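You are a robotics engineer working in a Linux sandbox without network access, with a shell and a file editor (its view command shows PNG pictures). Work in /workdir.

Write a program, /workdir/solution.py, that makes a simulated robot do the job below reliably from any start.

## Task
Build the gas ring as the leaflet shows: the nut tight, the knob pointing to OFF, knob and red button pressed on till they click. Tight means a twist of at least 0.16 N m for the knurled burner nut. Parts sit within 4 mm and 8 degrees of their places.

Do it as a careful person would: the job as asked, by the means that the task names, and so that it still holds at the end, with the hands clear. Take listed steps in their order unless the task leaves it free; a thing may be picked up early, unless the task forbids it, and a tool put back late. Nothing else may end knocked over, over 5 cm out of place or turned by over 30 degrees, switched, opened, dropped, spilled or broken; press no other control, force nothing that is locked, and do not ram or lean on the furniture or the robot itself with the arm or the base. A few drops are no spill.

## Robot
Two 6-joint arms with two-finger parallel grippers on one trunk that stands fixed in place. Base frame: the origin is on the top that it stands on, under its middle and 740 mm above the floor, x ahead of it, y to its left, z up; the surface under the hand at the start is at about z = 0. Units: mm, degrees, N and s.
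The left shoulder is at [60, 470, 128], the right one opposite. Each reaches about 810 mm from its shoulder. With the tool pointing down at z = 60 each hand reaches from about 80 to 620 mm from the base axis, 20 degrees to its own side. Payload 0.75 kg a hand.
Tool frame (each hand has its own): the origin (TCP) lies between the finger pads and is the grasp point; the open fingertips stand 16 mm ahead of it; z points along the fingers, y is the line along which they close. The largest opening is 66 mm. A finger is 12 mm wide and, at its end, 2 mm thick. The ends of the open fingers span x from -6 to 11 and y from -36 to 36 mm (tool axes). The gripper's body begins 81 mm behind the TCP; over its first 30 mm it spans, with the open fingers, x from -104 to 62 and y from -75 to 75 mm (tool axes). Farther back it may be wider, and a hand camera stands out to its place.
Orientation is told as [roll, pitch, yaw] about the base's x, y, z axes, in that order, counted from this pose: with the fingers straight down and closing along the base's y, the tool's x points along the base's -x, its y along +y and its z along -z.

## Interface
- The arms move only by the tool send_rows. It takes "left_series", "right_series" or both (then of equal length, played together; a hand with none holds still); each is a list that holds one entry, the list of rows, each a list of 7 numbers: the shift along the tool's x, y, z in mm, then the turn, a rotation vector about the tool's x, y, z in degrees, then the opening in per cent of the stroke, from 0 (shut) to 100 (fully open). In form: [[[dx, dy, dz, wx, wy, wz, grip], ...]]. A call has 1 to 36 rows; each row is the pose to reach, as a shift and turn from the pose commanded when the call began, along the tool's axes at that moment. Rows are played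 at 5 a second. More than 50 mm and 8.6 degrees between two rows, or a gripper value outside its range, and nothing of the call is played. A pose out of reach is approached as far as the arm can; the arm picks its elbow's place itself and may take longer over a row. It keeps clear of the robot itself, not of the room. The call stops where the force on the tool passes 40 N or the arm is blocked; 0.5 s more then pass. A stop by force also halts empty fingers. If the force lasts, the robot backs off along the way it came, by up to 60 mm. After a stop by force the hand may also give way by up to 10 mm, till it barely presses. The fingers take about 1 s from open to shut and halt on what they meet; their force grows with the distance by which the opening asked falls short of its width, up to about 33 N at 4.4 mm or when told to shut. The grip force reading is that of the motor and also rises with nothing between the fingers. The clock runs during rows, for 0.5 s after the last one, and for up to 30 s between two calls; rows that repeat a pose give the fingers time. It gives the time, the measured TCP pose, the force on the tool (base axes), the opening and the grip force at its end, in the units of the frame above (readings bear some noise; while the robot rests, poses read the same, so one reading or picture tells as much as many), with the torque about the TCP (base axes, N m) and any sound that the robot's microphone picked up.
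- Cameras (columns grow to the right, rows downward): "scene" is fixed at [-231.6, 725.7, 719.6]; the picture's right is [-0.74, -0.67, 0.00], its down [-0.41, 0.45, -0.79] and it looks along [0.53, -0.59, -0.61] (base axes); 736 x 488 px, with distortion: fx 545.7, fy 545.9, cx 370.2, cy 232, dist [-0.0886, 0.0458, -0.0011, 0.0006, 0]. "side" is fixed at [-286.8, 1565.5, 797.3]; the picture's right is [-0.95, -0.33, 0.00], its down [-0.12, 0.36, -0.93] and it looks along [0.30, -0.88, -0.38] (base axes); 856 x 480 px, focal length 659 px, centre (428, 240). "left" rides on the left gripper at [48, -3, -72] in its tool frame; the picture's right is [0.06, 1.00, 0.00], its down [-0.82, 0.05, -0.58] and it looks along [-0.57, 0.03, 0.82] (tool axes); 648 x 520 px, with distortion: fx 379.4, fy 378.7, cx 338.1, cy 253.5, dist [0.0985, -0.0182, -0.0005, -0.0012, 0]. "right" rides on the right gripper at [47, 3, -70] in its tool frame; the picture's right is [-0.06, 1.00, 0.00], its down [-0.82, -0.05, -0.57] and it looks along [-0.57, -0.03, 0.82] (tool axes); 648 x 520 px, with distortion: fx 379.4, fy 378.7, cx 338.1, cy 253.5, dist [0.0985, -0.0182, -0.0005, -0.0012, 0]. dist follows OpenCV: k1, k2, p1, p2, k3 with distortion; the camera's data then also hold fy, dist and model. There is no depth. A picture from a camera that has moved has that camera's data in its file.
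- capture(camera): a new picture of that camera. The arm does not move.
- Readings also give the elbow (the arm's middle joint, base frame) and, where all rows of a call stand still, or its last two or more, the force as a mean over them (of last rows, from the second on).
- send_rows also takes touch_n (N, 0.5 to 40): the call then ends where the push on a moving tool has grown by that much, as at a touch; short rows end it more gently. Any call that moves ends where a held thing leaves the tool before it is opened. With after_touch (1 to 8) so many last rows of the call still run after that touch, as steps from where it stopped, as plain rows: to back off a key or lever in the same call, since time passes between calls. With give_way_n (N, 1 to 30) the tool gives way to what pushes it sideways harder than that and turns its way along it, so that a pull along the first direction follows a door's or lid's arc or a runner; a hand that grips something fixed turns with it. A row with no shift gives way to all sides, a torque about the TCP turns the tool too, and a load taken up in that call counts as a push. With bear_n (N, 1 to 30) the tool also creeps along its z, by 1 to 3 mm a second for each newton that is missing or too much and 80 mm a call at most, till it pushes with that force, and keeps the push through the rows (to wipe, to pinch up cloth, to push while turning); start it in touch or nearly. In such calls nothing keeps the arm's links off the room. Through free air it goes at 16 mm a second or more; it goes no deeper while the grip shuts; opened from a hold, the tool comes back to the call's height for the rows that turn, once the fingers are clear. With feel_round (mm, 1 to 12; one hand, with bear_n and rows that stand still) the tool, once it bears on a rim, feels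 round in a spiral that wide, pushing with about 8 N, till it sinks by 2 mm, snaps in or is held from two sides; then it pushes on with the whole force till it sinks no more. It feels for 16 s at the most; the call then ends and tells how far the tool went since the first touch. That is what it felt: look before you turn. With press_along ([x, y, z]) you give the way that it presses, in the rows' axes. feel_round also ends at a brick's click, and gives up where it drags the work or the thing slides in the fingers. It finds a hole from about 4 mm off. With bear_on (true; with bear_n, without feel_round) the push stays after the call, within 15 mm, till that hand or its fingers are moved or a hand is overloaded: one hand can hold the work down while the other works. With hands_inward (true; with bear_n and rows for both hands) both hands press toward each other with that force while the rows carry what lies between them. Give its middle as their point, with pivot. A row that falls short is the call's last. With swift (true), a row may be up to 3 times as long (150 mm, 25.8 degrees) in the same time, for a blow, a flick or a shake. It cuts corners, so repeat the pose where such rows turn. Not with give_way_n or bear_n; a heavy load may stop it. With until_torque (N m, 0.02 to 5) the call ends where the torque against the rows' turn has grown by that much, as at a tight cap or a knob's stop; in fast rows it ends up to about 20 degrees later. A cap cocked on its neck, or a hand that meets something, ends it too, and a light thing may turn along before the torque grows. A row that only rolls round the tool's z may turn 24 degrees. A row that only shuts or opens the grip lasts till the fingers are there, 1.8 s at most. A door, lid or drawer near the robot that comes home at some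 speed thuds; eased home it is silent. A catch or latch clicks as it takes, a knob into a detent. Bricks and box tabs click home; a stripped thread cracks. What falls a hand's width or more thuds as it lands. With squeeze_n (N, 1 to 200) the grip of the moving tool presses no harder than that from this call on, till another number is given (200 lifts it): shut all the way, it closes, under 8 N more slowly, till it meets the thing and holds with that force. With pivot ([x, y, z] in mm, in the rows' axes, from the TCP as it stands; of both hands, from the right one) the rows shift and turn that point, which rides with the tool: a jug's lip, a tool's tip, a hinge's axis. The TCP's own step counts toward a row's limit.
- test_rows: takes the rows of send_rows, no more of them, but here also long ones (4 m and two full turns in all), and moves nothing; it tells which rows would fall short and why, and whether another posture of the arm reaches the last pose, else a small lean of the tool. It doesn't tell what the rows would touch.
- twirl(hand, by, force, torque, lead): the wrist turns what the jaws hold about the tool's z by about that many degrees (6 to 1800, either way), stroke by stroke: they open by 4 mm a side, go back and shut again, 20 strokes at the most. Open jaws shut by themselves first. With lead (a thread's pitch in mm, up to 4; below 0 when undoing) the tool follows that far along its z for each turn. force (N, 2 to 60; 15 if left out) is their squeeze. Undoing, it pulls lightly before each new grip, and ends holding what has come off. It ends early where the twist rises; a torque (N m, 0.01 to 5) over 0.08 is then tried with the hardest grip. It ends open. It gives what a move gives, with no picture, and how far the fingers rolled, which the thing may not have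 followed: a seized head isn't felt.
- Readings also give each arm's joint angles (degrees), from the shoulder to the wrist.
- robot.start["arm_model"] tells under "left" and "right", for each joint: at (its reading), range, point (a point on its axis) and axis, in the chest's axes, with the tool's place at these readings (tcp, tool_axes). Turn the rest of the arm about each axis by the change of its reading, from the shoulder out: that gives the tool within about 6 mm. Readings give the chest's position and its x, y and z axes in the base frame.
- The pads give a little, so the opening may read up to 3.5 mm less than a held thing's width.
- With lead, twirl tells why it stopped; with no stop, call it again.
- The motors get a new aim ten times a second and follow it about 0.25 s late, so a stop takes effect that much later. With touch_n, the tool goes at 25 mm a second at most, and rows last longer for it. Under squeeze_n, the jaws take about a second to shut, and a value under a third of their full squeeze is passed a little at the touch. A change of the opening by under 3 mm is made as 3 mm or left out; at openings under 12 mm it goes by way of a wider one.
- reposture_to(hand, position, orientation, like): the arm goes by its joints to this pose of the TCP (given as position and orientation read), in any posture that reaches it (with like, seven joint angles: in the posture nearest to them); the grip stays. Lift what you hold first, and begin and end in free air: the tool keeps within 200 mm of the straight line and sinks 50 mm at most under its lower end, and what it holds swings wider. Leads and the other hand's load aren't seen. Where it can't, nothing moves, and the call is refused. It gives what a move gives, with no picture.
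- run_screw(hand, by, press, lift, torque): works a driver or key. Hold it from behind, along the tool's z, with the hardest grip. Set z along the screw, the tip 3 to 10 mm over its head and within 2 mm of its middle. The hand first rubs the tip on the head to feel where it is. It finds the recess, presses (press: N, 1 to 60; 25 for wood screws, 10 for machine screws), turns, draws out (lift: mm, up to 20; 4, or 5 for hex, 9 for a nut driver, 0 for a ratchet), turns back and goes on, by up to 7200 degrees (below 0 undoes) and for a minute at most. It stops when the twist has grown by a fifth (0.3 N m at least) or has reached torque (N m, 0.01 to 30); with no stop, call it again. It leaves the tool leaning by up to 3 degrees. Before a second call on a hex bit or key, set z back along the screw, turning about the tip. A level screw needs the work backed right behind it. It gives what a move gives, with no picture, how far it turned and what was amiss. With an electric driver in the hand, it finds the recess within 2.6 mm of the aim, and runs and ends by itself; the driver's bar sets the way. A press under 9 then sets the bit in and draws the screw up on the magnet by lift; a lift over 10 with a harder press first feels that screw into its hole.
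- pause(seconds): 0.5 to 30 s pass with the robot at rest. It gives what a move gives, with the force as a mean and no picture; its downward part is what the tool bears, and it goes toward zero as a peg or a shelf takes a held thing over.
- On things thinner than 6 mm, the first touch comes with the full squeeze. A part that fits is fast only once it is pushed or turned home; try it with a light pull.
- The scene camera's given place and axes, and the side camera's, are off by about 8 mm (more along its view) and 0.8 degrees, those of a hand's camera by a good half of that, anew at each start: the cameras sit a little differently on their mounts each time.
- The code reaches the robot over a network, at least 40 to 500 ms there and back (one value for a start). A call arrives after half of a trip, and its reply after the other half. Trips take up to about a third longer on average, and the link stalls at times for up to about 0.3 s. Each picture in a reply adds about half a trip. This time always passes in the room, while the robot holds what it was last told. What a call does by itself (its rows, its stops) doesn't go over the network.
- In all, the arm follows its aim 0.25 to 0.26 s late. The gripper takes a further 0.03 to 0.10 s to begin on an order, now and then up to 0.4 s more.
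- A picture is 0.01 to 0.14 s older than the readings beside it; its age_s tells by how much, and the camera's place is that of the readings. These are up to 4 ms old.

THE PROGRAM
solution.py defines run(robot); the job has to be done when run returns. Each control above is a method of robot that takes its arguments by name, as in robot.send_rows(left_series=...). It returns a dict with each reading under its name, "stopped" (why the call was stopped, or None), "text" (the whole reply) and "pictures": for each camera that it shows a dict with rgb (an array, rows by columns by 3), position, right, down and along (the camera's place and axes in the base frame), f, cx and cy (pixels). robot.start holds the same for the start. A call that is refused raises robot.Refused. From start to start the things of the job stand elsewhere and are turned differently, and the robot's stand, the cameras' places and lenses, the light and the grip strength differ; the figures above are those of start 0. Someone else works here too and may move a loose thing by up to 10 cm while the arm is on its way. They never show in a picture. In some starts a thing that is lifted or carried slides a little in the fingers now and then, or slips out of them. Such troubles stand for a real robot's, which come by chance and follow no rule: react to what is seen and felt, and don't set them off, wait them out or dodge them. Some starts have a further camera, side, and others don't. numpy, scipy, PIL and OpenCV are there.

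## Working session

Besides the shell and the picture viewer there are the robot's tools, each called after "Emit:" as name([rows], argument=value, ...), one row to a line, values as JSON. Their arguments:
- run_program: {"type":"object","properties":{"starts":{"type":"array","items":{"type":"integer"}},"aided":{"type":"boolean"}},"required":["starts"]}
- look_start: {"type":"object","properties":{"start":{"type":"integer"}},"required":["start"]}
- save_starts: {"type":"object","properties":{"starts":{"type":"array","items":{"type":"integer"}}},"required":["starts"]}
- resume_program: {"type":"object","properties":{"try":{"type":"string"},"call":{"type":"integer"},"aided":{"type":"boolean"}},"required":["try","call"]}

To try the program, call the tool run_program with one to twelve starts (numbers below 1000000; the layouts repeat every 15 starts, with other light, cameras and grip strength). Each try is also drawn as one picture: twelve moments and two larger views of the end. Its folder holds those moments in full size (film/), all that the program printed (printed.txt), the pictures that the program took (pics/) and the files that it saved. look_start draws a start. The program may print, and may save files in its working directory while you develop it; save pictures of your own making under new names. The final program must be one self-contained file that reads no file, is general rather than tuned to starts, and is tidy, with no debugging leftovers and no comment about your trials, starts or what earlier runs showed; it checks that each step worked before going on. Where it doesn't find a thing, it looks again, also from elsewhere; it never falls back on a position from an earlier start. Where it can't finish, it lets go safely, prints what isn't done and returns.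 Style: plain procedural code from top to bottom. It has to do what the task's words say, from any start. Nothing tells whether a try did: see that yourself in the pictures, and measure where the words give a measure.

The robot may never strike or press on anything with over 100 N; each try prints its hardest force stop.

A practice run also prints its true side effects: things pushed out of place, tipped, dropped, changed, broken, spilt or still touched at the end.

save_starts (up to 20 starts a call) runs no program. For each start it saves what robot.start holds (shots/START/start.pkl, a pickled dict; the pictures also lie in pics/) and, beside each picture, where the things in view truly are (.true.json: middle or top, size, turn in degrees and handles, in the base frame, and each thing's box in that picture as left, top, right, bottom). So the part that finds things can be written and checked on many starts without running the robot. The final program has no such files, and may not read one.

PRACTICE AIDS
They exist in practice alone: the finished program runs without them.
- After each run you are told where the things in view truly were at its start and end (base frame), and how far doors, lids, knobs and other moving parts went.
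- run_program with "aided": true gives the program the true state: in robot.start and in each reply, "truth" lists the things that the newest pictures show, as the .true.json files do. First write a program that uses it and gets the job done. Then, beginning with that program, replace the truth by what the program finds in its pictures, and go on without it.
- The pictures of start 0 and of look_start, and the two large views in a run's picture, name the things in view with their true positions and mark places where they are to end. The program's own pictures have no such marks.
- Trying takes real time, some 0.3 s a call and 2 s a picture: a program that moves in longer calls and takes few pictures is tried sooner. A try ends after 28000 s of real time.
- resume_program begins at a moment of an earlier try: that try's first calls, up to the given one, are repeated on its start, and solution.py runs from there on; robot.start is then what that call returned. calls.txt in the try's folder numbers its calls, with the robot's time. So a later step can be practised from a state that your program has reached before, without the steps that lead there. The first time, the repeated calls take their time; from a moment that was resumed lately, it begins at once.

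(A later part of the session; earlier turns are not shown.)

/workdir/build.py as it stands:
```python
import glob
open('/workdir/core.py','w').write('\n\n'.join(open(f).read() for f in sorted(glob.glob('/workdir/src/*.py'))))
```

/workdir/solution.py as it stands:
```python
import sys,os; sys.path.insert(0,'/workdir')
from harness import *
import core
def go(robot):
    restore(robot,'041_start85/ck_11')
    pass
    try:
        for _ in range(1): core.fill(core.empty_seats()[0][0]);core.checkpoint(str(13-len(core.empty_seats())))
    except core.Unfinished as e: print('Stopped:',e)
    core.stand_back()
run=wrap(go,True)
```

```bash
cd /workdir && cut -c1-260 runs/042_start85/log.txt | tail -42
```

```text
[2] renewed right [-0.1 -1.7 0.4 -0.1 -0.4 0.6] 1177.60
[12]#0 inspect knob [197.7 450.5 1.6] 0.75 0.87 0.76
      truth 190 450 13 yaw 163.0 tilt 0 | mine [189.5 452.1  14.8] -105.6 0.8
[16] plan 20 left 9.12 29.26
[20] plan 20 left 9.12 29.26
[23]#2 before grip [ 0.92 -0.07 0.81 -0.27 0.84 -0.91] 0.86 0.28
[26]#3 before grip [-0.06 0.06 -0.33 0.25 -0.18 -0.15] 0.93 0.30
[29] grip 31.20 [ 0.83 -0.15 -0.81 0.11 -0.05 0.08]
[40] sight [4, 5] [ 0.6 0.1 2. -0.7 -0.8 -0.1] [-0.13 -0.17 0.11] [-0.4 1.6 0.8 -0.1 -0.1 0. -4.7] [0.84 0.83 0.79 0.74] [278 102 201 481] miss [ 1.4 -0.5 32.7 1.5 0.6 -5.2]
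      truth 177 55 91 yaw -100.0 tilt 1 | mine [176.1  55.2  91.8] -9.6 1.5
[43] sight [6, 7] [ 0.07 0.02 -0.04 -0.57 -0.37 -0.14] [-0.08 -0.22 0.09] [-0.2 -0.1 0.8 -0. -0.2 -0. -3.5] [0.84 0.88 0.81 0.74] [277 102 185 479] miss [ 0.5 1.2 17.9 0.5 0.5 1.6]
      truth 176 57 76 yaw -94.0 tilt 0 | mine [175.1  56.9  77. ] -2.9 0.6
[47] over [-0. 0. 11.4 0.3 0.3 0.1] F [-0.2 -2.2 2.1] w 30.00
[48] mouth [ 0.2 -0.2 2.1 -0.1 0.1 -0.3] F [ 1.1 -1.5 3.1] w 30.00
[50] sight [8, 9] [-0.1 0.09 0.14 -0.82 0.51 -0.21] [ 0.15 -0.16 0.03] [-0.1 -0.2 0.7 -0.1 -0.2 -0. -4.5] [0.92 0.91 0.84 0.7 ] [277 95 185 444] miss [ 0.1 -0. 2. -0.7 0. -1.3]
      truth 176 56 60 yaw -96.0 tilt 1 | mine [174.7  55.7  61. ] -5.9 0.8
[56] sight [10, 11] [-0.2 -0.1 -0.6 -0.7 0.1 1.4] [0.08 0.38 0.11] [-0.3 0.5 1.2 -0. -0. -0.2 -0. ] [0.83 0.9 0.78 0.74] [191 124 263 471] miss [ 0.2 -0.1 1.3 0. -0.1 -1.4]
      truth 176 56 59 yaw -97.0 tilt 0 | mine [174.5  56.   60.8] -6.1 0.1
[61] renewed left [ 0.2 -0.7 0.1 -1.4 -0.5 1.2] 1264.70
[66] sight [12] [ 0.35 0.65 -0.19 -0.24 0.31 0.14] [0. 0. 0.] [ 0.41 0.5 1.01 -0. 0.11 0.11 -0. ] [0.98 0.76] [228 362] miss [-0.6 0.2 1.6 0.3 0.1 -1.6]
      truth 176 56 59 yaw -97.0 tilt 0 | mine [174.2  56.7  61. ] -6.2 0.3
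[71] touch [ 0.25 -0.29 0.61 -0.11 -0.1 0.22] F [ 0.1 -1.2 3.3] w 0.00
[72] pressed [ 0.1 0.2 -1.1 0. -0. -0.1] F [ 0.4 -2.7 7.8] w 0.00
[73] pressed [ 0.1 -0.1 -1.2 -0.1 -0. -0.1] F [ 0.5 -3.4 12.6] w 0.00
[74] pressed [ 0.1 -0.2 -1.3 -0.1 0.1 0. ] F [ 1.1 -1.6 13.6] w 0.00
[75] pressed [ 0.1 -0.2 -1.3 -0.2 0.1 0. ] F [-0.4 -0.7 17.8] w 0.00
   [76 send_rows] heard: snap
[76] pressed [-0. 0. -2.5 -0.1 0.2 0. ] F [ 0.8 -3.4 20.6] w 0.00
checkpoint 12 call 81
```

```bash
cd /workdir && python final.py && cp solution.py old/solution_043.py && python -c "
import ast;ast.parse(open('solution.py').read())" && grep -n "open(\|import \|truth\|start [0-9]\|pickle" solution.py; sed -n 1,40p solution.py
```

```text
2013 lines; longest 133
7:import functools
8:import itertools
9:from types import SimpleNamespace
11:import cv2
12:import numpy as np
13:from numpy.linalg import inv, norm
14:from scipy.optimize import least_squares
15:from scipy.spatial import cKDTree
16:from scipy.spatial.transform import Rotation
"""Builds the gas ring as its leaflet shows.

The hand cameras are first calibrated against the stand, the mat and the fingers. Each part is then
found by its colour, measured by fitting its shape to the pictures, picked up, measured again in the
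fingers and put in its place. Lengths are in mm, angles in degrees, poses are 4 x 4 matrices.
"""
import functools
import itertools
from types import SimpleNamespace

import cv2
import numpy as np
from numpy.linalg import inv, norm
from scipy.optimize import least_squares
from scipy.spatial import cKDTree
from scipy.spatial.transform import Rotation

HANDS = ("left", "right")
job = SimpleNamespace()  # the robot and all that is known about it and the table; filled by begin()


# ---------------------------------------------------------------- geometry

def pose(shift=(0, 0, 0), turn=(0, 0, 0)):
    """Pose from a shift and a rotation vector."""
    T = np.eye(4)
    T[:3, :3] = cv2.Rodrigues(np.radians(np.array(turn, float)))[0]
    T[:3, 3] = shift
    return T


def yaw(angle, shift=(0, 0, 0)):
    return pose(shift, (0, 0, angle))


def pitch(angle, shift=(0, 0, 0)):
    return pose(shift, (0, angle, 0))


def rise(height):
```

Emit:
run_program(starts=[92,93,94,95,96,97,98,99,100,101,102,103])

```text
start 92: the program ran to its end; ended at 1556 s after 1007 calls; force stops 0; side effects: none; picture: runs/043_start92/film.png
truly, at the start (base frame, mm): gas ring stand middle [302.0, 20.0, 48.0], turned -90.0 degrees; steel drip ring middle [342.0, 285.0, 21.0], turned -90.0 degrees; burner cross middle [177.0, -168.0, 18.0], turned 68.0 degrees; burner head middle [191.0, -400.0, 17.0], turned -58.0 degrees; burner head middle [262.0, -275.0, 25.0], turned -90.0 degrees; burner head middle [147.0, -286.0, 17.0], turned -8.0 degrees; burner head middle [446.0, -403.0, 17.0], turned -122.0 degrees; pan support middle [388.0, -160.0, 28.0], turned 0.0 degrees; pan support middle [388.0, -218.0, 29.0], turned 0.0 degrees; pan support middle [388.0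, -276.0, 29.0], turned 0.0 degrees; pan support middle [388.0, -334.0, 29.0], turned 0.0 degrees; knurled burner nut middle [172.0, 189.0, 16.0], turned 87.0 degrees; gas knob middle [81.0, 304.0, 13.0], turned -20.0 degrees; igniter button middle [189.0, 282.0, 18.0], turned -90.0 degrees; green parts board middle [307.0, 20.0, 14.0], turned -90.0 degrees; gas ring leaflet middle [577.0, 26.0, 133.0], turned -91.0 degrees
truly, at the end (base frame, mm): gas ring stand middle [302.0, 20.0, 48.0], turned -90.0 degrees; steel drip ring middle [330.0, 19.0, 70.0], turned -9.0 degrees; burner cross middle [329.0, 21.0, 54.0], turned 1.0 degrees; burner head middle [329.0, 59.0, 69.0], turned -175.0 degrees; burner head middle [330.0, -17.0, 69.0], turned -172.0 degrees; burner head middle [292.0, 20.0, 69.0], turned -86.0 degrees; burner head middle [368.0, 21.0, 69.0], turned 74.0 degrees; pan support middle [393.0, -43.0, 86.0], turned -45.0 degrees; pan support middle [266.0, -43.0, 86.0], turned -135.0 degrees; pan support middle [392.0, 83.0, 86.0], turned 45.0 degrees; pan support middle [266.0, 84.0, 86.0], turned 135.0 degrees; knurled burner nut middle [329.0, 20.0, 72.0], turned -71.0 degrees; gas knob middle [187.0, 20.0, 58.0], turned -91.0 degrees; igniter button middle [187.0, -33.0, 55.0], turned -77.0 degrees
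Setback: the nut is not where it was.
Setback: the nut is not where it was.
Setback: the head is not where it was.
The gas ring is built.

start 93: the program ran to its end; ended at 1327 s after 859 calls; force stops 0; side effects: none; picture: runs/043_start93/film.png
truly, at the start (base frame, mm): gas ring stand middle [302.0, 20.0, 48.0], turned -90.0 degrees; steel drip ring middle [309.0, 362.0, 21.0], turned -93.0 degrees; burner cross middle [243.0, -192.0, 18.0], turned 114.0 degrees; burner head middle [242.0, -300.0, 25.0], turned 0.0 degrees; burner head middle [196.0, -422.0, 17.0], turned 41.0 degrees; burner head middle [111.0, -298.0, 17.0], turned 42.0 degrees; burner head middle [295.0, -416.0, 17.0], turned 126.0 degrees; pan support middle [388.0, -160.0, 28.0], turned 0.0 degrees; pan support middle [388.0, -218.0, 29.0], turned 0.0 degrees; pan support middle [388.0, -276.0, 29.0], turned 0.0 degrees; pan support middle [388.0, -334.0, 29.0], turned 0.0 degrees; knurled burner nut middle [228.0, 198.0, 16.0], turned 85.0 degrees; gas knob middle [47.0, 295.0, 13.0], turned -145.0 degrees; igniter button middle [146.0, 171.0, 10.0], turned -58.0 degrees
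truly, at the end (base frame, mm): gas ring stand middle [302.0, 20.0, 48.0], turned -90.0 degrees; steel drip ring middle [329.0, 19.0, 70.0], turned -20.0 degrees; burner cross middle [329.0, 20.0, 54.0], turned 178.0 degrees; burner head middle [292.0, 21.0, 69.0], turned 155.0 degrees; burner head middle [331.0, 59.0, 69.0], turned -34.0 degrees; burner head middle [328.0, -17.0, 69.0], turned -110.0 degrees; burner head middle [367.0, 19.0, 69.0], turned 57.0 degrees; pan support middle [393.0, 83.0, 86.0], turned 45.0 degrees; pan support middle [393.0, -43.0, 86.0], turned -45.0 degrees; pan support middle [266.0, 84.0, 86.0], turned 135.0 degrees; pan support middle [266.0, -43.0, 86.0], turned -135.0 degrees; knurled burner nut middle [329.0, 20.0, 72.0], turned 46.0 degrees; gas knob middle [187.0, 20.0, 58.0], turned -90.0 degrees; igniter button middle [187.0, -33.0, 55.0], turned 102.0 degrees
The gas ring is built.

start 94: the program ran to its end; ended at 1608 s after 874 calls; force stops 0; side effects: none; picture: runs/043_start94/film.png
truly, at the start (base frame, mm): gas ring stand middle [302.0, 20.0, 48.0], turned -90.0 degrees; steel drip ring middle [341.0, 375.0, 21.0], turned -90.0 degrees; burner cross middle [232.0, -175.0, 18.0], turned -90.0 degrees; burner head middle [115.0, -328.0, 17.0], turned 111.0 degrees; burner head middle [288.0, -424.0, 17.0], turned -97.0 degrees; burner head middle [164.0, -270.0, 25.0], turned -99.0 degrees; burner head middle [298.0, -290.0, 25.0], turned 13.0 degrees; pan support middle [388.0, -160.0, 28.0], turned 0.0 degrees; pan support middle [388.0, -218.0, 29.0], turned 0.0 degrees; pan support middle [388.0, -276.0, 29.0], turned 0.0 degrees; pan support middle [388.0, -334.0, 29.0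], turned 0.0 degrees; knurled burner nut middle [163.0, 280.0, 16.0], turned -84.0 degrees; gas knob middle [11.0, 305.0, 13.0], turned -125.0 degrees; igniter button middle [165.0, 170.0, 18.0], turned -35.0 degrees; green parts board middle [307.0, 20.0, 14.0], turned -90.0 degrees; gas ring leaflet middle [573.0, 20.0, 133.0], turned -90.0 degrees
truly, at the end (base frame, mm): gas ring stand middle [301.0, 20.0, 48.0], turned -90.0 degrees; steel drip ring middle [330.0, 19.0, 70.0], turned -11.0 degrees; burner cross middle [329.0, 20.0, 54.0], turned 3.0 degrees; burner head middle [331.0, -17.0, 69.0], turned -37.0 degrees; burner head middle [367.0, 23.0, 69.0], turned 79.0 degrees; burner head middle [292.0, 18.0, 69.0], turned 91.0 degrees; burner head middle [327.0, 59.0, 69.0], turned -12.0 degrees; pan support middle [266.0, 84.0, 86.0], turned 135.0 degrees; pan support middle [393.0, -43.0, 86.0], turned -45.0 degrees; pan support middle [392.0, 84.0, 86.0], turned 45.0 degrees; pan support middle [266.0, -43.0, 86.0], turned -135.0 degrees; knurled burner nut middle [329.0, 20.0, 72.0], turned -38.0 degrees; gas knob middle [187.0, 20.0, 58.0], turned -92.0 degrees; igniter button middle [187.0, -33.0, 55.0], turned -57.0 degrees
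The gas ring is built.

start 95: the program ran to its end; ended at 1671 s after 1078 calls; force stops 0; side effects: none; picture: runs/043_start95/film.png
truly, at the start (base frame, mm): gas ring stand middle [302.0, 20.0, 48.0], turned -90.0 degrees; steel drip ring middle [342.0, 285.0, 21.0], turned -90.0 degrees; burner cross middle [348.0, -425.0, 14.0], turned 166.0 degrees; burner head middle [238.0, -262.0, 25.0], turned 124.0 degrees; burner head middle [134.0, -157.0, 15.0], turned 91.0 degrees; burner head middle [115.0, -323.0, 17.0], turned 147.0 degrees; burner head middle [236.0, -190.0, 25.0], turned -94.0 degrees; pan support middle [388.0, -160.0, 28.0], turned 0.0 degrees; pan support middle [388.0, -218.0, 29.0], turned 0.0 degrees; pan support middle [388.0, -276.0, 29.0], turned 0.0 degrees; pan support middle [388.0, -334.0, 29.0], turned 0.0 degrees; knurled burner nut middle [197.0, 268.0, 16.0], turned 151.0 degrees; gas knob middle [206.0, 458.0, 13.0], turned -159.0 degrees; igniter button middle [299.0, 151.0, 18.0], turned 103.0 degrees; green parts board middle [307.0, 20.0, 14.0], turned -90.0 degrees; gas ring leaflet middle [570.0, -8.0, 133.0], turned -90.0 degrees
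truly, at the end (base frame, mm): gas ring stand middle [302.0, 20.0, 48.0], turned -90.0 degrees; steel drip ring middle [330.0, 21.0, 70.0], turned -10.0 degrees; burner cross middle [329.0, 20.0, 54.0], turned -88.0 degrees; burner head middle [367.0, 21.0, 69.0], turned -5.0 degrees; burner head middle [328.0, 58.0, 69.0], turned 86.0 degrees; burner head middle [331.0, -17.0, 69.0], turned -8.0 degrees; burner head middle [291.0, 19.0, 69.0], turned -43.0 degrees; pan support middle [266.0, 83.0, 86.0], turned 135.0 degrees; pan support middle [393.0, -43.0, 86.0], turned -45.0 degrees; pan support middle [266.0, -43.0, 86.0], turned -135.0 degrees; pan support middle [393.0, 83.0, 86.0], turned 45.0 degrees; knurled burner nut middle [329.0, 20.0, 72.0], turned 168.0 degrees; gas knob middle [187.0, 20.0, 58.0], turned -93.0 degrees; igniter button middle [187.0, -33.0, 55.0], turned 107.0 degrees
Setback: the head is not where it was.
Setback: the knob cannot be passed to the right hand.
The gas ring is built.

start 96: the program ran to its end; ended at 1623 s after 975 calls; force stops 0; side effects: none; picture: runs/043_start96/film.png
truly, at the start (base frame, mm): gas ring stand middle [302.0, 20.0, 48.0], turned -90.0 degrees; steel drip ring middle [342.0, 285.0, 21.0], turned -90.0 degrees; burner cross middle [232.0, -175.0, 18.0], turned -90.0 degrees; burner head middle [91.0, -258.0, 17.0], turned 32.0 degrees; burner head middle [286.0, -280.0, 25.0], turned -159.0 degrees; burner head middle [181.0, -432.0, 15.0], turned -92.0 degrees; burner head middle [319.0, -401.0, 17.0], turned 33.0 degrees; pan support middle [388.0, -160.0, 28.0], turned 0.0 degrees; pan support middle [388.0, -218.0, 29.0], turned 0.0 degrees; pan support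 middle [388.0, -276.0, 29.0], turned 0.0 degrees; pan support middle [388.0, -334.0, 29.0], turned 0.0 degrees; knurled burner nut middle [151.0, 249.0, 13.0], turned -50.0 degrees; gas knob middle [174.0, 326.0, 21.0], turned -145.0 degrees; igniter button middle [97.0, 147.0, 10.0], turned -150.0 degrees; green parts board middle [307.0, 20.0, 14.0], turned -90.0 degrees; gas ring leaflet middle [580.0, 20.0, 133.0], turned -90.0 degrees
truly, at the end (base frame, mm): gas ring stand middle [302.0, 20.0, 48.0], turned -90.0 degrees; steel drip ring middle [329.0, 20.0, 70.0], turned -10.0 degrees; burner cross middle [329.0, 20.0, 54.0], turned 3.0 degrees; burner head middle [291.0, 18.0, 69.0], turned -122.0 degrees; burner head middle [367.0, 23.0, 69.0], turned 84.0 degrees; burner head middle [332.0, -18.0, 69.0], turned 170.0 degrees; burner head middle [327.0, 58.0, 69.0], turned 46.0 degrees; pan support middle [266.0, -44.0, 86.0], turned -135.0 degrees; pan support middle [392.0, -43.0, 86.0], turned -45.0 degrees; pan support middle [266.0, 83.0, 86.0], turned 135.0 degrees; pan support middle [392.0, 83.0, 86.0], turned 45.0 degrees; knurled burner nut middle [329.0, 20.0, 72.0], turned 61.0 degrees; gas knob middle [187.0, 20.0, 58.0], turned -89.0 degrees; igniter button middle [187.0, -34.0, 55.0], turned 6.0 degrees
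Setback: the head cannot be passed to the left hand.
Setback: the button is not where it was.
The gas ring is built.

start 97: the program ran to its end; ended at 1493 s after 950 calls; force stops 0; side effects: none; picture: runs/043_start97/film.png
truly, at the start (base frame, mm): gas ring stand middle [304.0, 41.0, 48.0], turned -96.0 degrees; steel drip ring middle [342.0, 285.0, 21.0], turned -90.0 degrees; burner cross middle [161.0, -174.0, 18.0], turned -100.0 degrees; burner head middle [147.0, -280.0, 17.0], turned -30.0 degrees; burner head middle [468.0, -319.0, 17.0], turned -83.0 degrees; burner head middle [163.0, -333.0, 25.0], turned -96.0 degrees; burner head middle [327.0, -436.0, 17.0], turned -137.0 degrees; pan support middle [388.0, -160.0, 28.0], turned 0.0 degrees; pan support middle [388.0, -218.0, 29.0], turned 0.0 degrees; pan support middle [388.0, -276.0, 29.0], turned 0.0 degrees; pan support middle [388.0, -334.0, 29.0], turned 0.0 degrees; knurled burner nut middle [179.0, 203.0, 16.0], turned 157.0 degrees; gas knob middle [-4.0, 312.0, 13.0], turned 31.0 degrees; igniter button middle [136.0, 249.0, 9.0], turned 89.0 degrees; gas ring leaflet middle [577.0, 0.0, 133.0], turned -88.0 degrees; green parts board middle [307.0, 20.0, 14.0], turned -90.0 degrees
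truly, at the end (base frame, mm): gas ring stand middle [304.0, 41.0, 48.0], turned -96.0 degrees; steel drip ring middle [330.0, 38.0, 70.0], turned -7.0 degrees; burner cross middle [331.0, 38.0, 54.0], turned 175.0 degrees; burner head middle [328.0, 1.0, 69.0], turned -96.0 degrees; burner head middle [369.0, 35.0, 69.0], turned 158.0 degrees; burner head middle [294.0, 41.0, 69.0], turned 22.0 degrees; burner head middle [335.0, 76.0, 69.0], turned 133.0 degrees; pan support middle [275.0, 107.0, 86.0], turned 129.0 degrees; pan support middle [387.0, -32.0, 86.0], turned -51.0 degrees; pan support middle [401.0, 94.0, 86.0], turned 39.0 degrees; pan support middle [261.0, -18.0, 86.0], turned -141.0 degrees; knurled burner nut middle [331.0, 38.0, 72.0], turned -130.0 degrees; gas knob middle [190.0, 54.0, 58.0], turned -97.0 degrees; igniter button middle [184.0, 0.0, 55.0], turned 42.0 degrees
The gas ring is built.

start 98: the program ran to its end; ended at 1344 s after 869 calls; force stops 0; side effects: none; picture: runs/043_start98/film.png
truly, at the start (base frame, mm): gas ring stand middle [302.0, 20.0, 48.0], turned -90.0 degrees; steel drip ring middle [342.0, 285.0, 21.0], turned -90.0 degrees; burner cross middle [161.0, -197.0, 18.0], turned 48.0 degrees; burner head middle [126.0, -313.0, 17.0], turned -40.0 degrees; burner head middle [291.0, -379.0, 25.0], turned 51.0 degrees; burner head middle [203.0, -360.0, 25.0], turned 160.0 degrees; burner head middle [285.0, -212.0, 25.0], turned -151.0 degrees; pan support middle [388.0, -160.0, 28.0], turned 0.0 degrees; pan support middle [388.0, -218.0, 29.0], turned 0.0 degrees; pan support middle [388.0, -276.0, 29.0], turned 0.0 degrees; pan support middle [388.0, -334.0, 29.0], turned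 0.0 degrees; knurled burner nut middle [148.0, 237.0, 13.0], turned 95.0 degrees; gas knob middle [147.0, 295.0, 18.0], turned -126.0 degrees; igniter button middle [197.0, 266.0, 18.0], turned -120.0 degrees; green parts board middle [307.0, 20.0, 14.0], turned -90.0 degrees; gas ring leaflet middle [574.0, 51.0, 133.0], turned -89.0 degrees
truly, at the end (base frame, mm): gas ring stand middle [302.0, 20.0, 48.0], turned -90.0 degrees; steel drip ring middle [328.0, 20.0, 70.0], turned 133.0 degrees; burner cross middle [330.0, 20.0, 54.0], turned 0.0 degrees; burner head middle [330.0, -18.0, 69.0], turned -14.0 degrees; burner head middle [330.0, 58.0, 69.0], turned 43.0 degrees; burner head middle [292.0, 20.0, 69.0], turned -57.0 degrees; burner head middle [368.0, 21.0, 69.0], turned 117.0 degrees; pan support middle [266.0, -44.0, 86.0], turned -135.0 degrees; pan support middle [393.0, -43.0, 86.0], turned -45.0 degrees; pan support middle [392.0, 83.0, 86.0], turned 45.0 degrees; pan support middle [266.0, 83.0, 86.0], turned 135.0 degrees; knurled burner nut middle [329.0, 20.0, 72.0], turned -165.0 degrees; gas knob middle [187.0, 20.0, 58.0], turned -90.0 degrees; igniter button middle [187.0, -34.0, 55.0], turned 69.0 degrees
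The gas ring is built.

start 99: the program ran to its end; ended at 1663 s after 1022 calls; force stops 0; side effects: none; picture: runs/043_start99/film.png
truly, at the start (base frame, mm): gas ring stand middle [301.0, 20.0, 48.0], turned -90.0 degrees; steel drip ring middle [342.0, 285.0, 21.0], turned -90.0 degrees; burner cross middle [232.0, -175.0, 18.0], turned -90.0 degrees; burner head middle [93.0, -345.0, 17.0], turned 146.0 degrees; burner head middle [147.0, -245.0, 17.0], turned -23.0 degrees; burner head middle [244.0, -259.0, 25.0], turned 172.0 degrees; burner head middle [458.0, -399.0, 17.0], turned -160.0 degrees; pan support middle [388.0, -160.0, 28.0], turned 0.0 degrees; pan support middle [388.0, -218.0, 29.0], turned 0.0 degrees; pan support middle [388.0, -276.0, 29.0], turned 0.0 degrees; pan support middle [388.0, -334.0, 29.0], turned 0.0 degrees; knurled burner nut middle [184.0, 179.0, 16.0], turned -166.0 degrees; gas knob middle [185.0, 389.0, 21.0], turned 96.0 degrees; igniter button middle [189.0, 282.0, 18.0], turned -90.0 degrees; green parts board middle [307.0, 20.0, 14.0], turned -90.0 degrees; gas ring leaflet middle [580.0, 20.0, 133.0], turned -90.0 degrees
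truly, at the end (base frame, mm): gas ring stand middle [301.0, 20.0, 48.0], turned -90.0 degrees; steel drip ring middle [328.0, 20.0, 70.0], turned -164.0 degrees; burner cross middle [329.0, 20.0, 54.0], turned -176.0 degrees; burner head middle [332.0, -18.0, 69.0], turned -174.0 degrees; burner head middle [291.0, 18.0, 69.0], turned 169.0 degrees; burner head middle [326.0, 58.0, 69.0], turned 113.0 degrees; burner head middle [367.0, 22.0, 69.0], turned 56.0 degrees; pan support middle [392.0, -43.0, 86.0], turned -45.0 degrees; pan support middle [266.0, -43.0, 86.0], turned -135.0 degrees; pan support middle [392.0, 83.0, 86.0], turned 45.0 degrees; pan support middle [266.0, 83.0, 86.0], turned 135.0 degrees; knurled burner nut middle [329.0, 20.0, 72.0], turned 71.0 degrees; gas knob middle [187.0, 20.0, 58.0], turned -90.0 degrees; igniter button middle [187.0, -34.0, 55.0], turned 43.0 degrees
Setback: the head has slipped out of the fingers.
Setback: the head is not where it was.
The gas ring is built.

start 100: the program ran to its end; ended at 1562 s after 915 calls; force stops 0; side effects: none; picture: runs/043_start100/film.png
truly, at the start (base frame, mm): gas ring stand middle [290.0, 46.0, 48.0], turned -95.0 degrees; steel drip ring middle [342.0, 285.0, 21.0], turned -90.0 degrees; burner cross middle [149.0, -166.0, 17.0], turned 14.0 degrees; burner head middle [228.0, -369.0, 25.0], turned -1.0 degrees; burner head middle [303.0, -418.0, 17.0], turned -18.0 degrees; burner head middle [177.0, -372.0, 25.0], turned 13.0 degrees; burner head middle [456.0, -422.0, 17.0], turned -2.0 degrees; pan support middle [388.0, -160.0, 28.0], turned 0.0 degrees; pan support middle [388.0, -218.0, 29.0], turned 0.0 degrees; pan support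 middle [388.0, -276.0, 29.0], turned 0.0 degrees; pan support middle [388.0, -334.0, 29.0], turned 0.0 degrees; knurled burner nut middle [189.0, 210.0, 16.0], turned -90.0 degrees; gas knob middle [190.0, 450.0, 13.0], turned 163.0 degrees; igniter button middle [216.0, 263.0, 18.0], turned -96.0 degrees; green parts board middle [307.0, 20.0, 14.0], turned -90.0 degrees; gas ring leaflet middle [580.0, 105.0, 133.0], turned -90.0 degrees
truly, at the end (base frame, mm): gas ring stand middle [290.0, 46.0, 48.0], turned -95.0 degrees; steel drip ring middle [317.0, 45.0, 70.0], turned -15.0 degrees; burner cross middle [317.0, 44.0, 54.0], turned -92.0 degrees; burner head middle [316.0, 7.0, 69.0], turned -25.0 degrees; burner head middle [319.0, 83.0, 69.0], turned -96.0 degrees; burner head middle [280.0, 46.0, 69.0], turned 161.0 degrees; burner head middle [355.0, 43.0, 69.0], turned -68.0 degrees; pan support middle [259.0, 112.0, 86.0], turned 130.0 degrees; pan support middle [375.0, -24.0, 86.0], turned -50.0 degrees; pan support middle [385.0, 102.0, 86.0], turned 40.0 degrees; pan support middle [249.0, -14.0, 86.0], turned -140.0 degrees; knurled burner nut middle [317.0, 44.0, 72.0], turned -2.0 degrees; gas knob middle [176.0, 55.0, 58.0], turned -98.0 degrees; igniter button middle [171.0, 2.0, 55.0], turned -100.0 degrees
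The gas ring is built.

start 101: the program ran to its end; ended at 1549 s after 921 calls; force stops 0; side effects: none; picture: runs/043_start101/film.png
truly, at the start (base frame, mm): gas ring stand middle [302.0, 20.0, 48.0], turned -90.0 degrees; steel drip ring middle [342.0, 285.0, 21.0], turned -90.0 degrees; burner cross middle [272.0, -194.0, 18.0], turned 90.0 degrees; burner head middle [243.0, -368.0, 25.0], turned -71.0 degrees; burner head middle [176.0, -155.0, 25.0], turned -30.0 degrees; burner head middle [110.0, -307.0, 17.0], turned -100.0 degrees; burner head middle [372.0, -419.0, 17.0], turned -158.0 degrees; pan support middle [388.0, -160.0, 28.0], turned 0.0 degrees; pan support middle [388.0, -218.0, 29.0], turned 0.0 degrees; pan support middle [388.0, -276.0, 29.0], turned 0.0 degrees; pan support middle [388.0, -334.0, 29.0], turned 0.0 degrees; knurled burner nut middle [172.0, 201.0, 16.0], turned 162.0 degrees; gas knob middle [91.0, 302.0, 13.0], turned 141.0 degrees; igniter button middle [185.0, 151.0, 18.0], turned -172.0 degrees
truly, at the end (base frame, mm): gas ring stand middle [302.0, 20.0, 48.0], turned -90.0 degrees; steel drip ring middle [329.0, 20.0, 70.0], turned -139.0 degrees; burner cross middle [329.0, 20.0, 54.0], turned 2.0 degrees; burner head middle [291.0, 20.0, 69.0], turned 89.0 degrees; burner head middle [367.0, 22.0, 69.0], turned 170.0 degrees; burner head middle [328.0, 58.0, 69.0], turned -178.0 degrees; burner head middle [331.0, -18.0, 69.0], turned -69.0 degrees; pan support middle [266.0, 84.0, 86.0], turned 135.0 degrees; pan support middle [393.0, -43.0, 86.0], turned -45.0 degrees; pan support middle [393.0, 83.0, 86.0], turned 45.0 degrees; pan support middle [266.0, -44.0, 86.0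], turned -135.0 degrees; knurled burner nut middle [329.0, 20.0, 72.0], turned -56.0 degrees; gas knob middle [187.0, 20.0, 58.0], turned -90.0 degrees; igniter button middle [187.0, -33.0, 55.0], turned -60.0 degrees
Setback: the nut is not where it was.
The gas ring is built.

start 102: the program ran to its end; ended at 1410 s after 928 calls; force stops 0; side effects: none; picture: runs/043_start102/film.png
truly, at the start (base frame, mm): gas ring stand middle [294.0, 56.0, 48.0], turned -91.0 degrees; steel drip ring middle [343.0, 377.0, 21.0], turned 1.0 degrees; burner cross middle [259.0, -188.0, 18.0], turned 81.0 degrees; burner head middle [198.0, -399.0, 17.0], turned 54.0 degrees; burner head middle [410.0, -373.0, 25.0], turned -104.0 degrees; burner head middle [108.0, -285.0, 17.0], turned 34.0 degrees; burner head middle [355.0, -412.0, 17.0], turned -75.0 degrees; pan support middle [388.0, -160.0, 28.0], turned 0.0 degrees; pan support middle [388.0, -218.0, 29.0], turned 0.0 degrees; pan support middle [388.0, -276.0, 29.0], turned 0.0 degrees; pan support middle [388.0, -334.0, 29.0], turned 0.0 degrees; knurled burner nut middle [239.0, 226.0, 16.0], turned -172.0 degrees; gas knob middle [196.0, 379.0, 21.0], turned -33.0 degrees; igniter button middle [166.0, 291.0, 18.0], turned -104.0 degrees; green parts board middle [307.0, 20.0, 14.0], turned -90.0 degrees; gas ring leaflet middle [580.0, 20.0, 133.0], turned -90.0 degrees
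truly, at the end (base frame, mm): gas ring stand middle [294.0, 56.0, 48.0], turned -91.0 degrees; steel drip ring middle [321.0, 55.0, 70.0], turned 79.0 degrees; burner cross middle [321.0, 55.0, 54.0], turned 1.0 degrees; burner head middle [322.0, 18.0, 69.0], turned -40.0 degrees; burner head middle [283.0, 54.0, 69.0], turned 141.0 degrees; burner head middle [319.0, 92.0, 69.0], turned -65.0 degrees; burner head middle [359.0, 56.0, 69.0], turned 150.0 degrees; pan support middle [259.0, 120.0, 86.0], turned 134.0 degrees; pan support middle [383.0, -10.0, 86.0], turned -46.0 degrees; pan support middle [386.0, 117.0, 86.0], turned 44.0 degrees; pan support middle [257.0, -7.0, 86.0], turned -136.0 degrees; knurled burner nut middle [321.0, 55.0, 72.0], turned -38.0 degrees; gas knob middle [179.0, 58.0, 58.0], turned -90.0 degrees; igniter button middle [178.0, 4.0, 55.0], turned -92.0 degrees
The gas ring is built.

start 103: the program ran to its end; ended at 1637 s after 928 calls; force stops 0; side effects: none; picture: runs/043_start103/film.png
truly, at the start (base frame, mm): gas ring stand middle [253.0, 36.0, 48.0], turned -93.0 degrees; steel drip ring middle [342.0, 285.0, 21.0], turned -90.0 degrees; burner cross middle [191.0, -177.0, 18.0], turned 145.0 degrees; burner head middle [146.0, -292.0, 17.0], turned -131.0 degrees; burner head middle [459.0, -405.0, 17.0], turned 44.0 degrees; burner head middle [228.0, -401.0, 17.0], turned 60.0 degrees; burner head middle [297.0, -185.0, 25.0], turned -141.0 degrees; pan support middle [388.0, -160.0, 28.0], turned 0.0 degrees; pan support middle [388.0, -218.0, 29.0], turned 0.0 degrees; pan support middle [388.0, -276.0, 29.0], turned 0.0 degrees; pan support middle [388.0, -334.0, 29.0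], turned 0.0 degrees; knurled burner nut middle [187.0, 219.0, 16.0], turned 3.0 degrees; gas knob middle [188.0, 397.0, 21.0], turned -6.0 degrees; igniter button middle [191.0, 263.0, 18.0], turned 172.0 degrees; green parts board middle [307.0, 20.0, 14.0], turned -90.0 degrees; gas ring leaflet middle [575.0, -6.0, 133.0], turned -89.0 degrees
truly, at the end (base frame, mm): gas ring stand middle [253.0, 36.0, 48.0], turned -93.0 degrees; steel drip ring middle [281.0, 35.0, 70.0], turned -136.0 degrees; burner cross middle [280.0, 36.0, 54.0], turned -3.0 degrees; burner head middle [318.0, 33.0, 69.0], turned 44.0 degrees; burner head middle [277.0, -2.0, 69.0], turned 125.0 degrees; burner head middle [243.0, 38.0, 69.0], turned -154.0 degrees; burner head middle [282.0, 73.0, 69.0], turned 160.0 degrees; pan support middle [346.0, 96.0, 86.0], turned 42.0 degrees; pan support middle [341.0, -31.0, 86.0], turned -48.0 degrees; pan support middle [214.0, -25.0, 86.0], turned -138.0 degrees; pan support middle [220.0, 101.0, 86.0], turned 132.0 degrees; knurled burner nut middle [280.0, 35.0, 72.0], turned 168.0 degrees; gas knob middle [138.0, 42.0, 58.0], turned -92.0 degrees; igniter button middle [136.0, -12.0, 55.0], turned -18.0 degrees
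Setback: the knob cannot be passed to the right hand.
The gas ring is built.
```

```bash
cd /workdir && cmp solution.py old/solution_043.py && cmp solution.py runs/043_start103/solution.py && echo same; ls runs/043_start99 runs/043_start99/film; head -3 runs/043_start99/calls.txt | cut -c1-300; for r in runs/043_*; do echo $r $(grep -c . $r/printed.txt) $(grep -ci "snap\|click" $r/calls.txt) $(grep -ci "thud\|crack\|pop" $r/calls.txt); done
```

```text
same
runs/043_start99:
calls.txt
film
film.png
pics
printed.txt
solution.py

runs/043_start99/film:
00_0s.png
01_51s.png
02_90s.png
03_184s.png
04_261s.png
05_406s.png
06_561s.png
07_814s.png
08_962s.png
09_1190s.png
10_1391s.png
11_1663s.png
1 0.1 s capture
2 0.4 s capture
3 0.7 s test_rows
runs/043_start100 1 0 0
runs/043_start101 2 0 0
runs/043_start102 1 0 0
runs/043_start103 2 0 0
runs/043_start92 4 0 0
runs/043_start93 1 0 0
runs/043_start94 1 0 0
runs/043_start95 3 0 0
runs/043_start96 3 0 0
runs/043_start97 1 0 0
runs/043_start98 1 0 0
runs/043_start99 3 0 0
```

View /workdir/runs/043_start99/film.png

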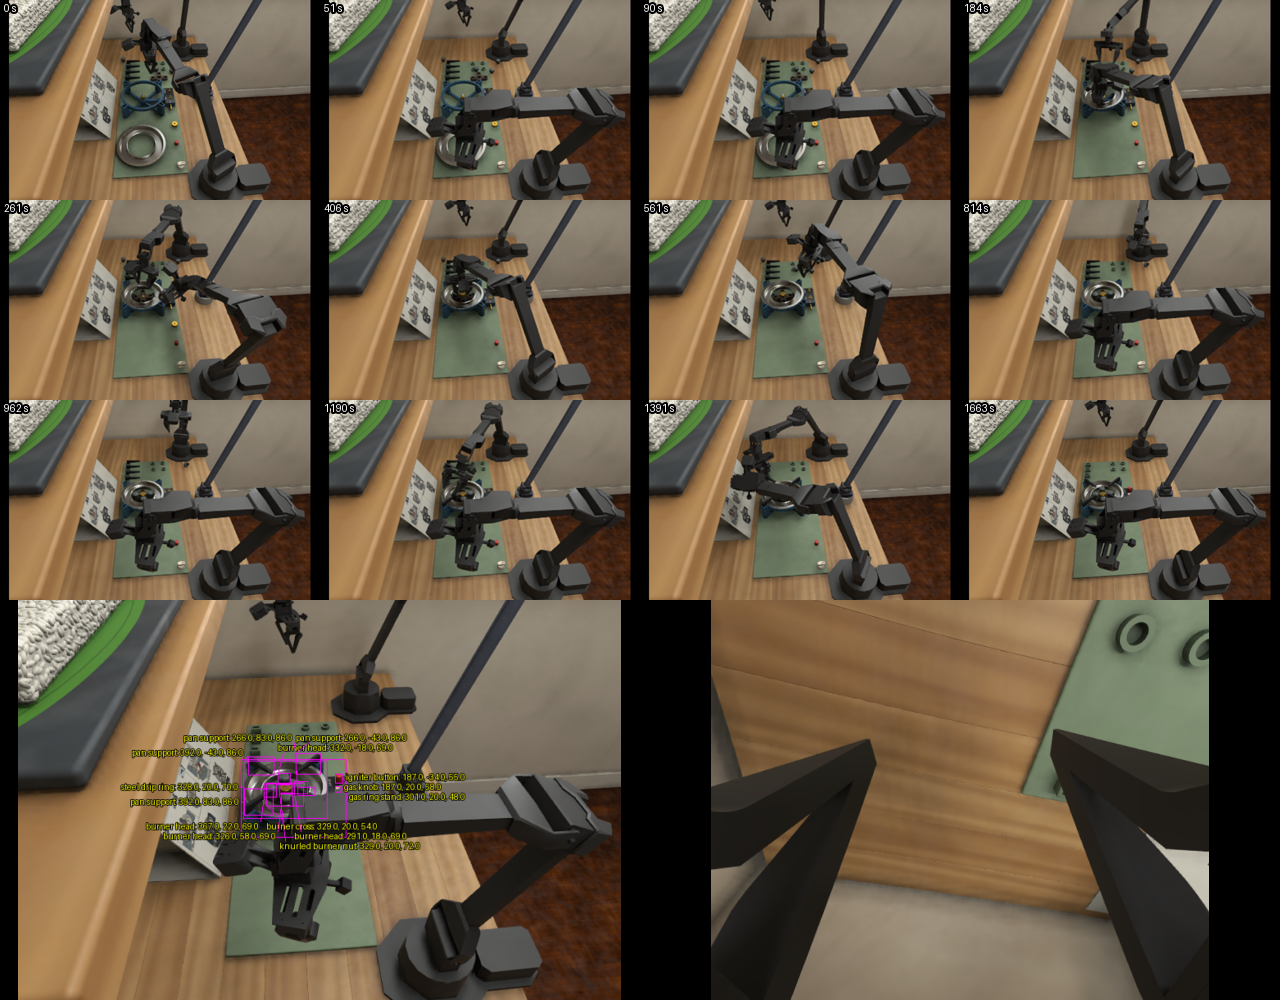

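```bash
cd /workdir; ls runs/043_start99/pics | tail -12; python - <<'E'
import glob,cv2,numpy as np
ims=[]
for s in range(92,104):
    f=sorted(glob.glob(f'/workdir/runs/043_start{s}/pics/*.png')+glob.glob(f'/workdir/runs/043_start{s}/pics/*.jpg'),key=lambda p:int(p.split('/')[-1].split('_')[0]))
    print(s,len(f),[x.split('/')[-1] for x in f[-4:]])
    im=cv2.imread(f[-2]); im=cv2.resize(im,(486,390)); cv2.putText(im,str(s),(8,24),0,0.8,(0,255,255),2); ims.append(im)
cv2.imwrite('/workdir/v/end043.png',np.vstack([np.hstack(ims[k:k+4]) for k in (0,4,8)]))
E
```

```text
965_right.json
965_right.png
970_left.json
970_left.png
971_right.json
971_right.png
980_left.json
980_left.png
996_left.json
996_left.png
999_left.json
999_left.png
92 239 ['1055_right.png', '1058_right.png', '1061_right.png', '1064_right.png']
93 208 ['900_left.png', '903_left.png', '911_right.png', '914_right.png']
94 208 ['919_left.png', '922_left.png', '929_right.png', '932_right.png']
95 244 ['1123_left.png', '1126_left.png', '1133_right.png', '1136_right.png']
96 235 ['1023_right.png', '1026_right.png', '1029_right.png', '1033_right.png']
97 219 ['995_left.png', '998_left.png', '1004_right.png', '1008_right.png']
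98 207 ['911_left.png', '914_left.png', '921_right.png', '924_right.png']
99 244 ['1068_left.png', '1071_left.png', '1078_right.png', '1081_right.png']
100 208 ['961_left.png', '964_left.png', '970_right.png', '973_right.png']
101 225 ['965_left.png', '968_left.png', '975_right.png', '978_right.png']
102 215 ['973_left.png', '976_left.png', '982_right.png', '986_right.png']
103 217 ['975_left.png', '978_left.png', '985_right.png', '988_right.png']
```

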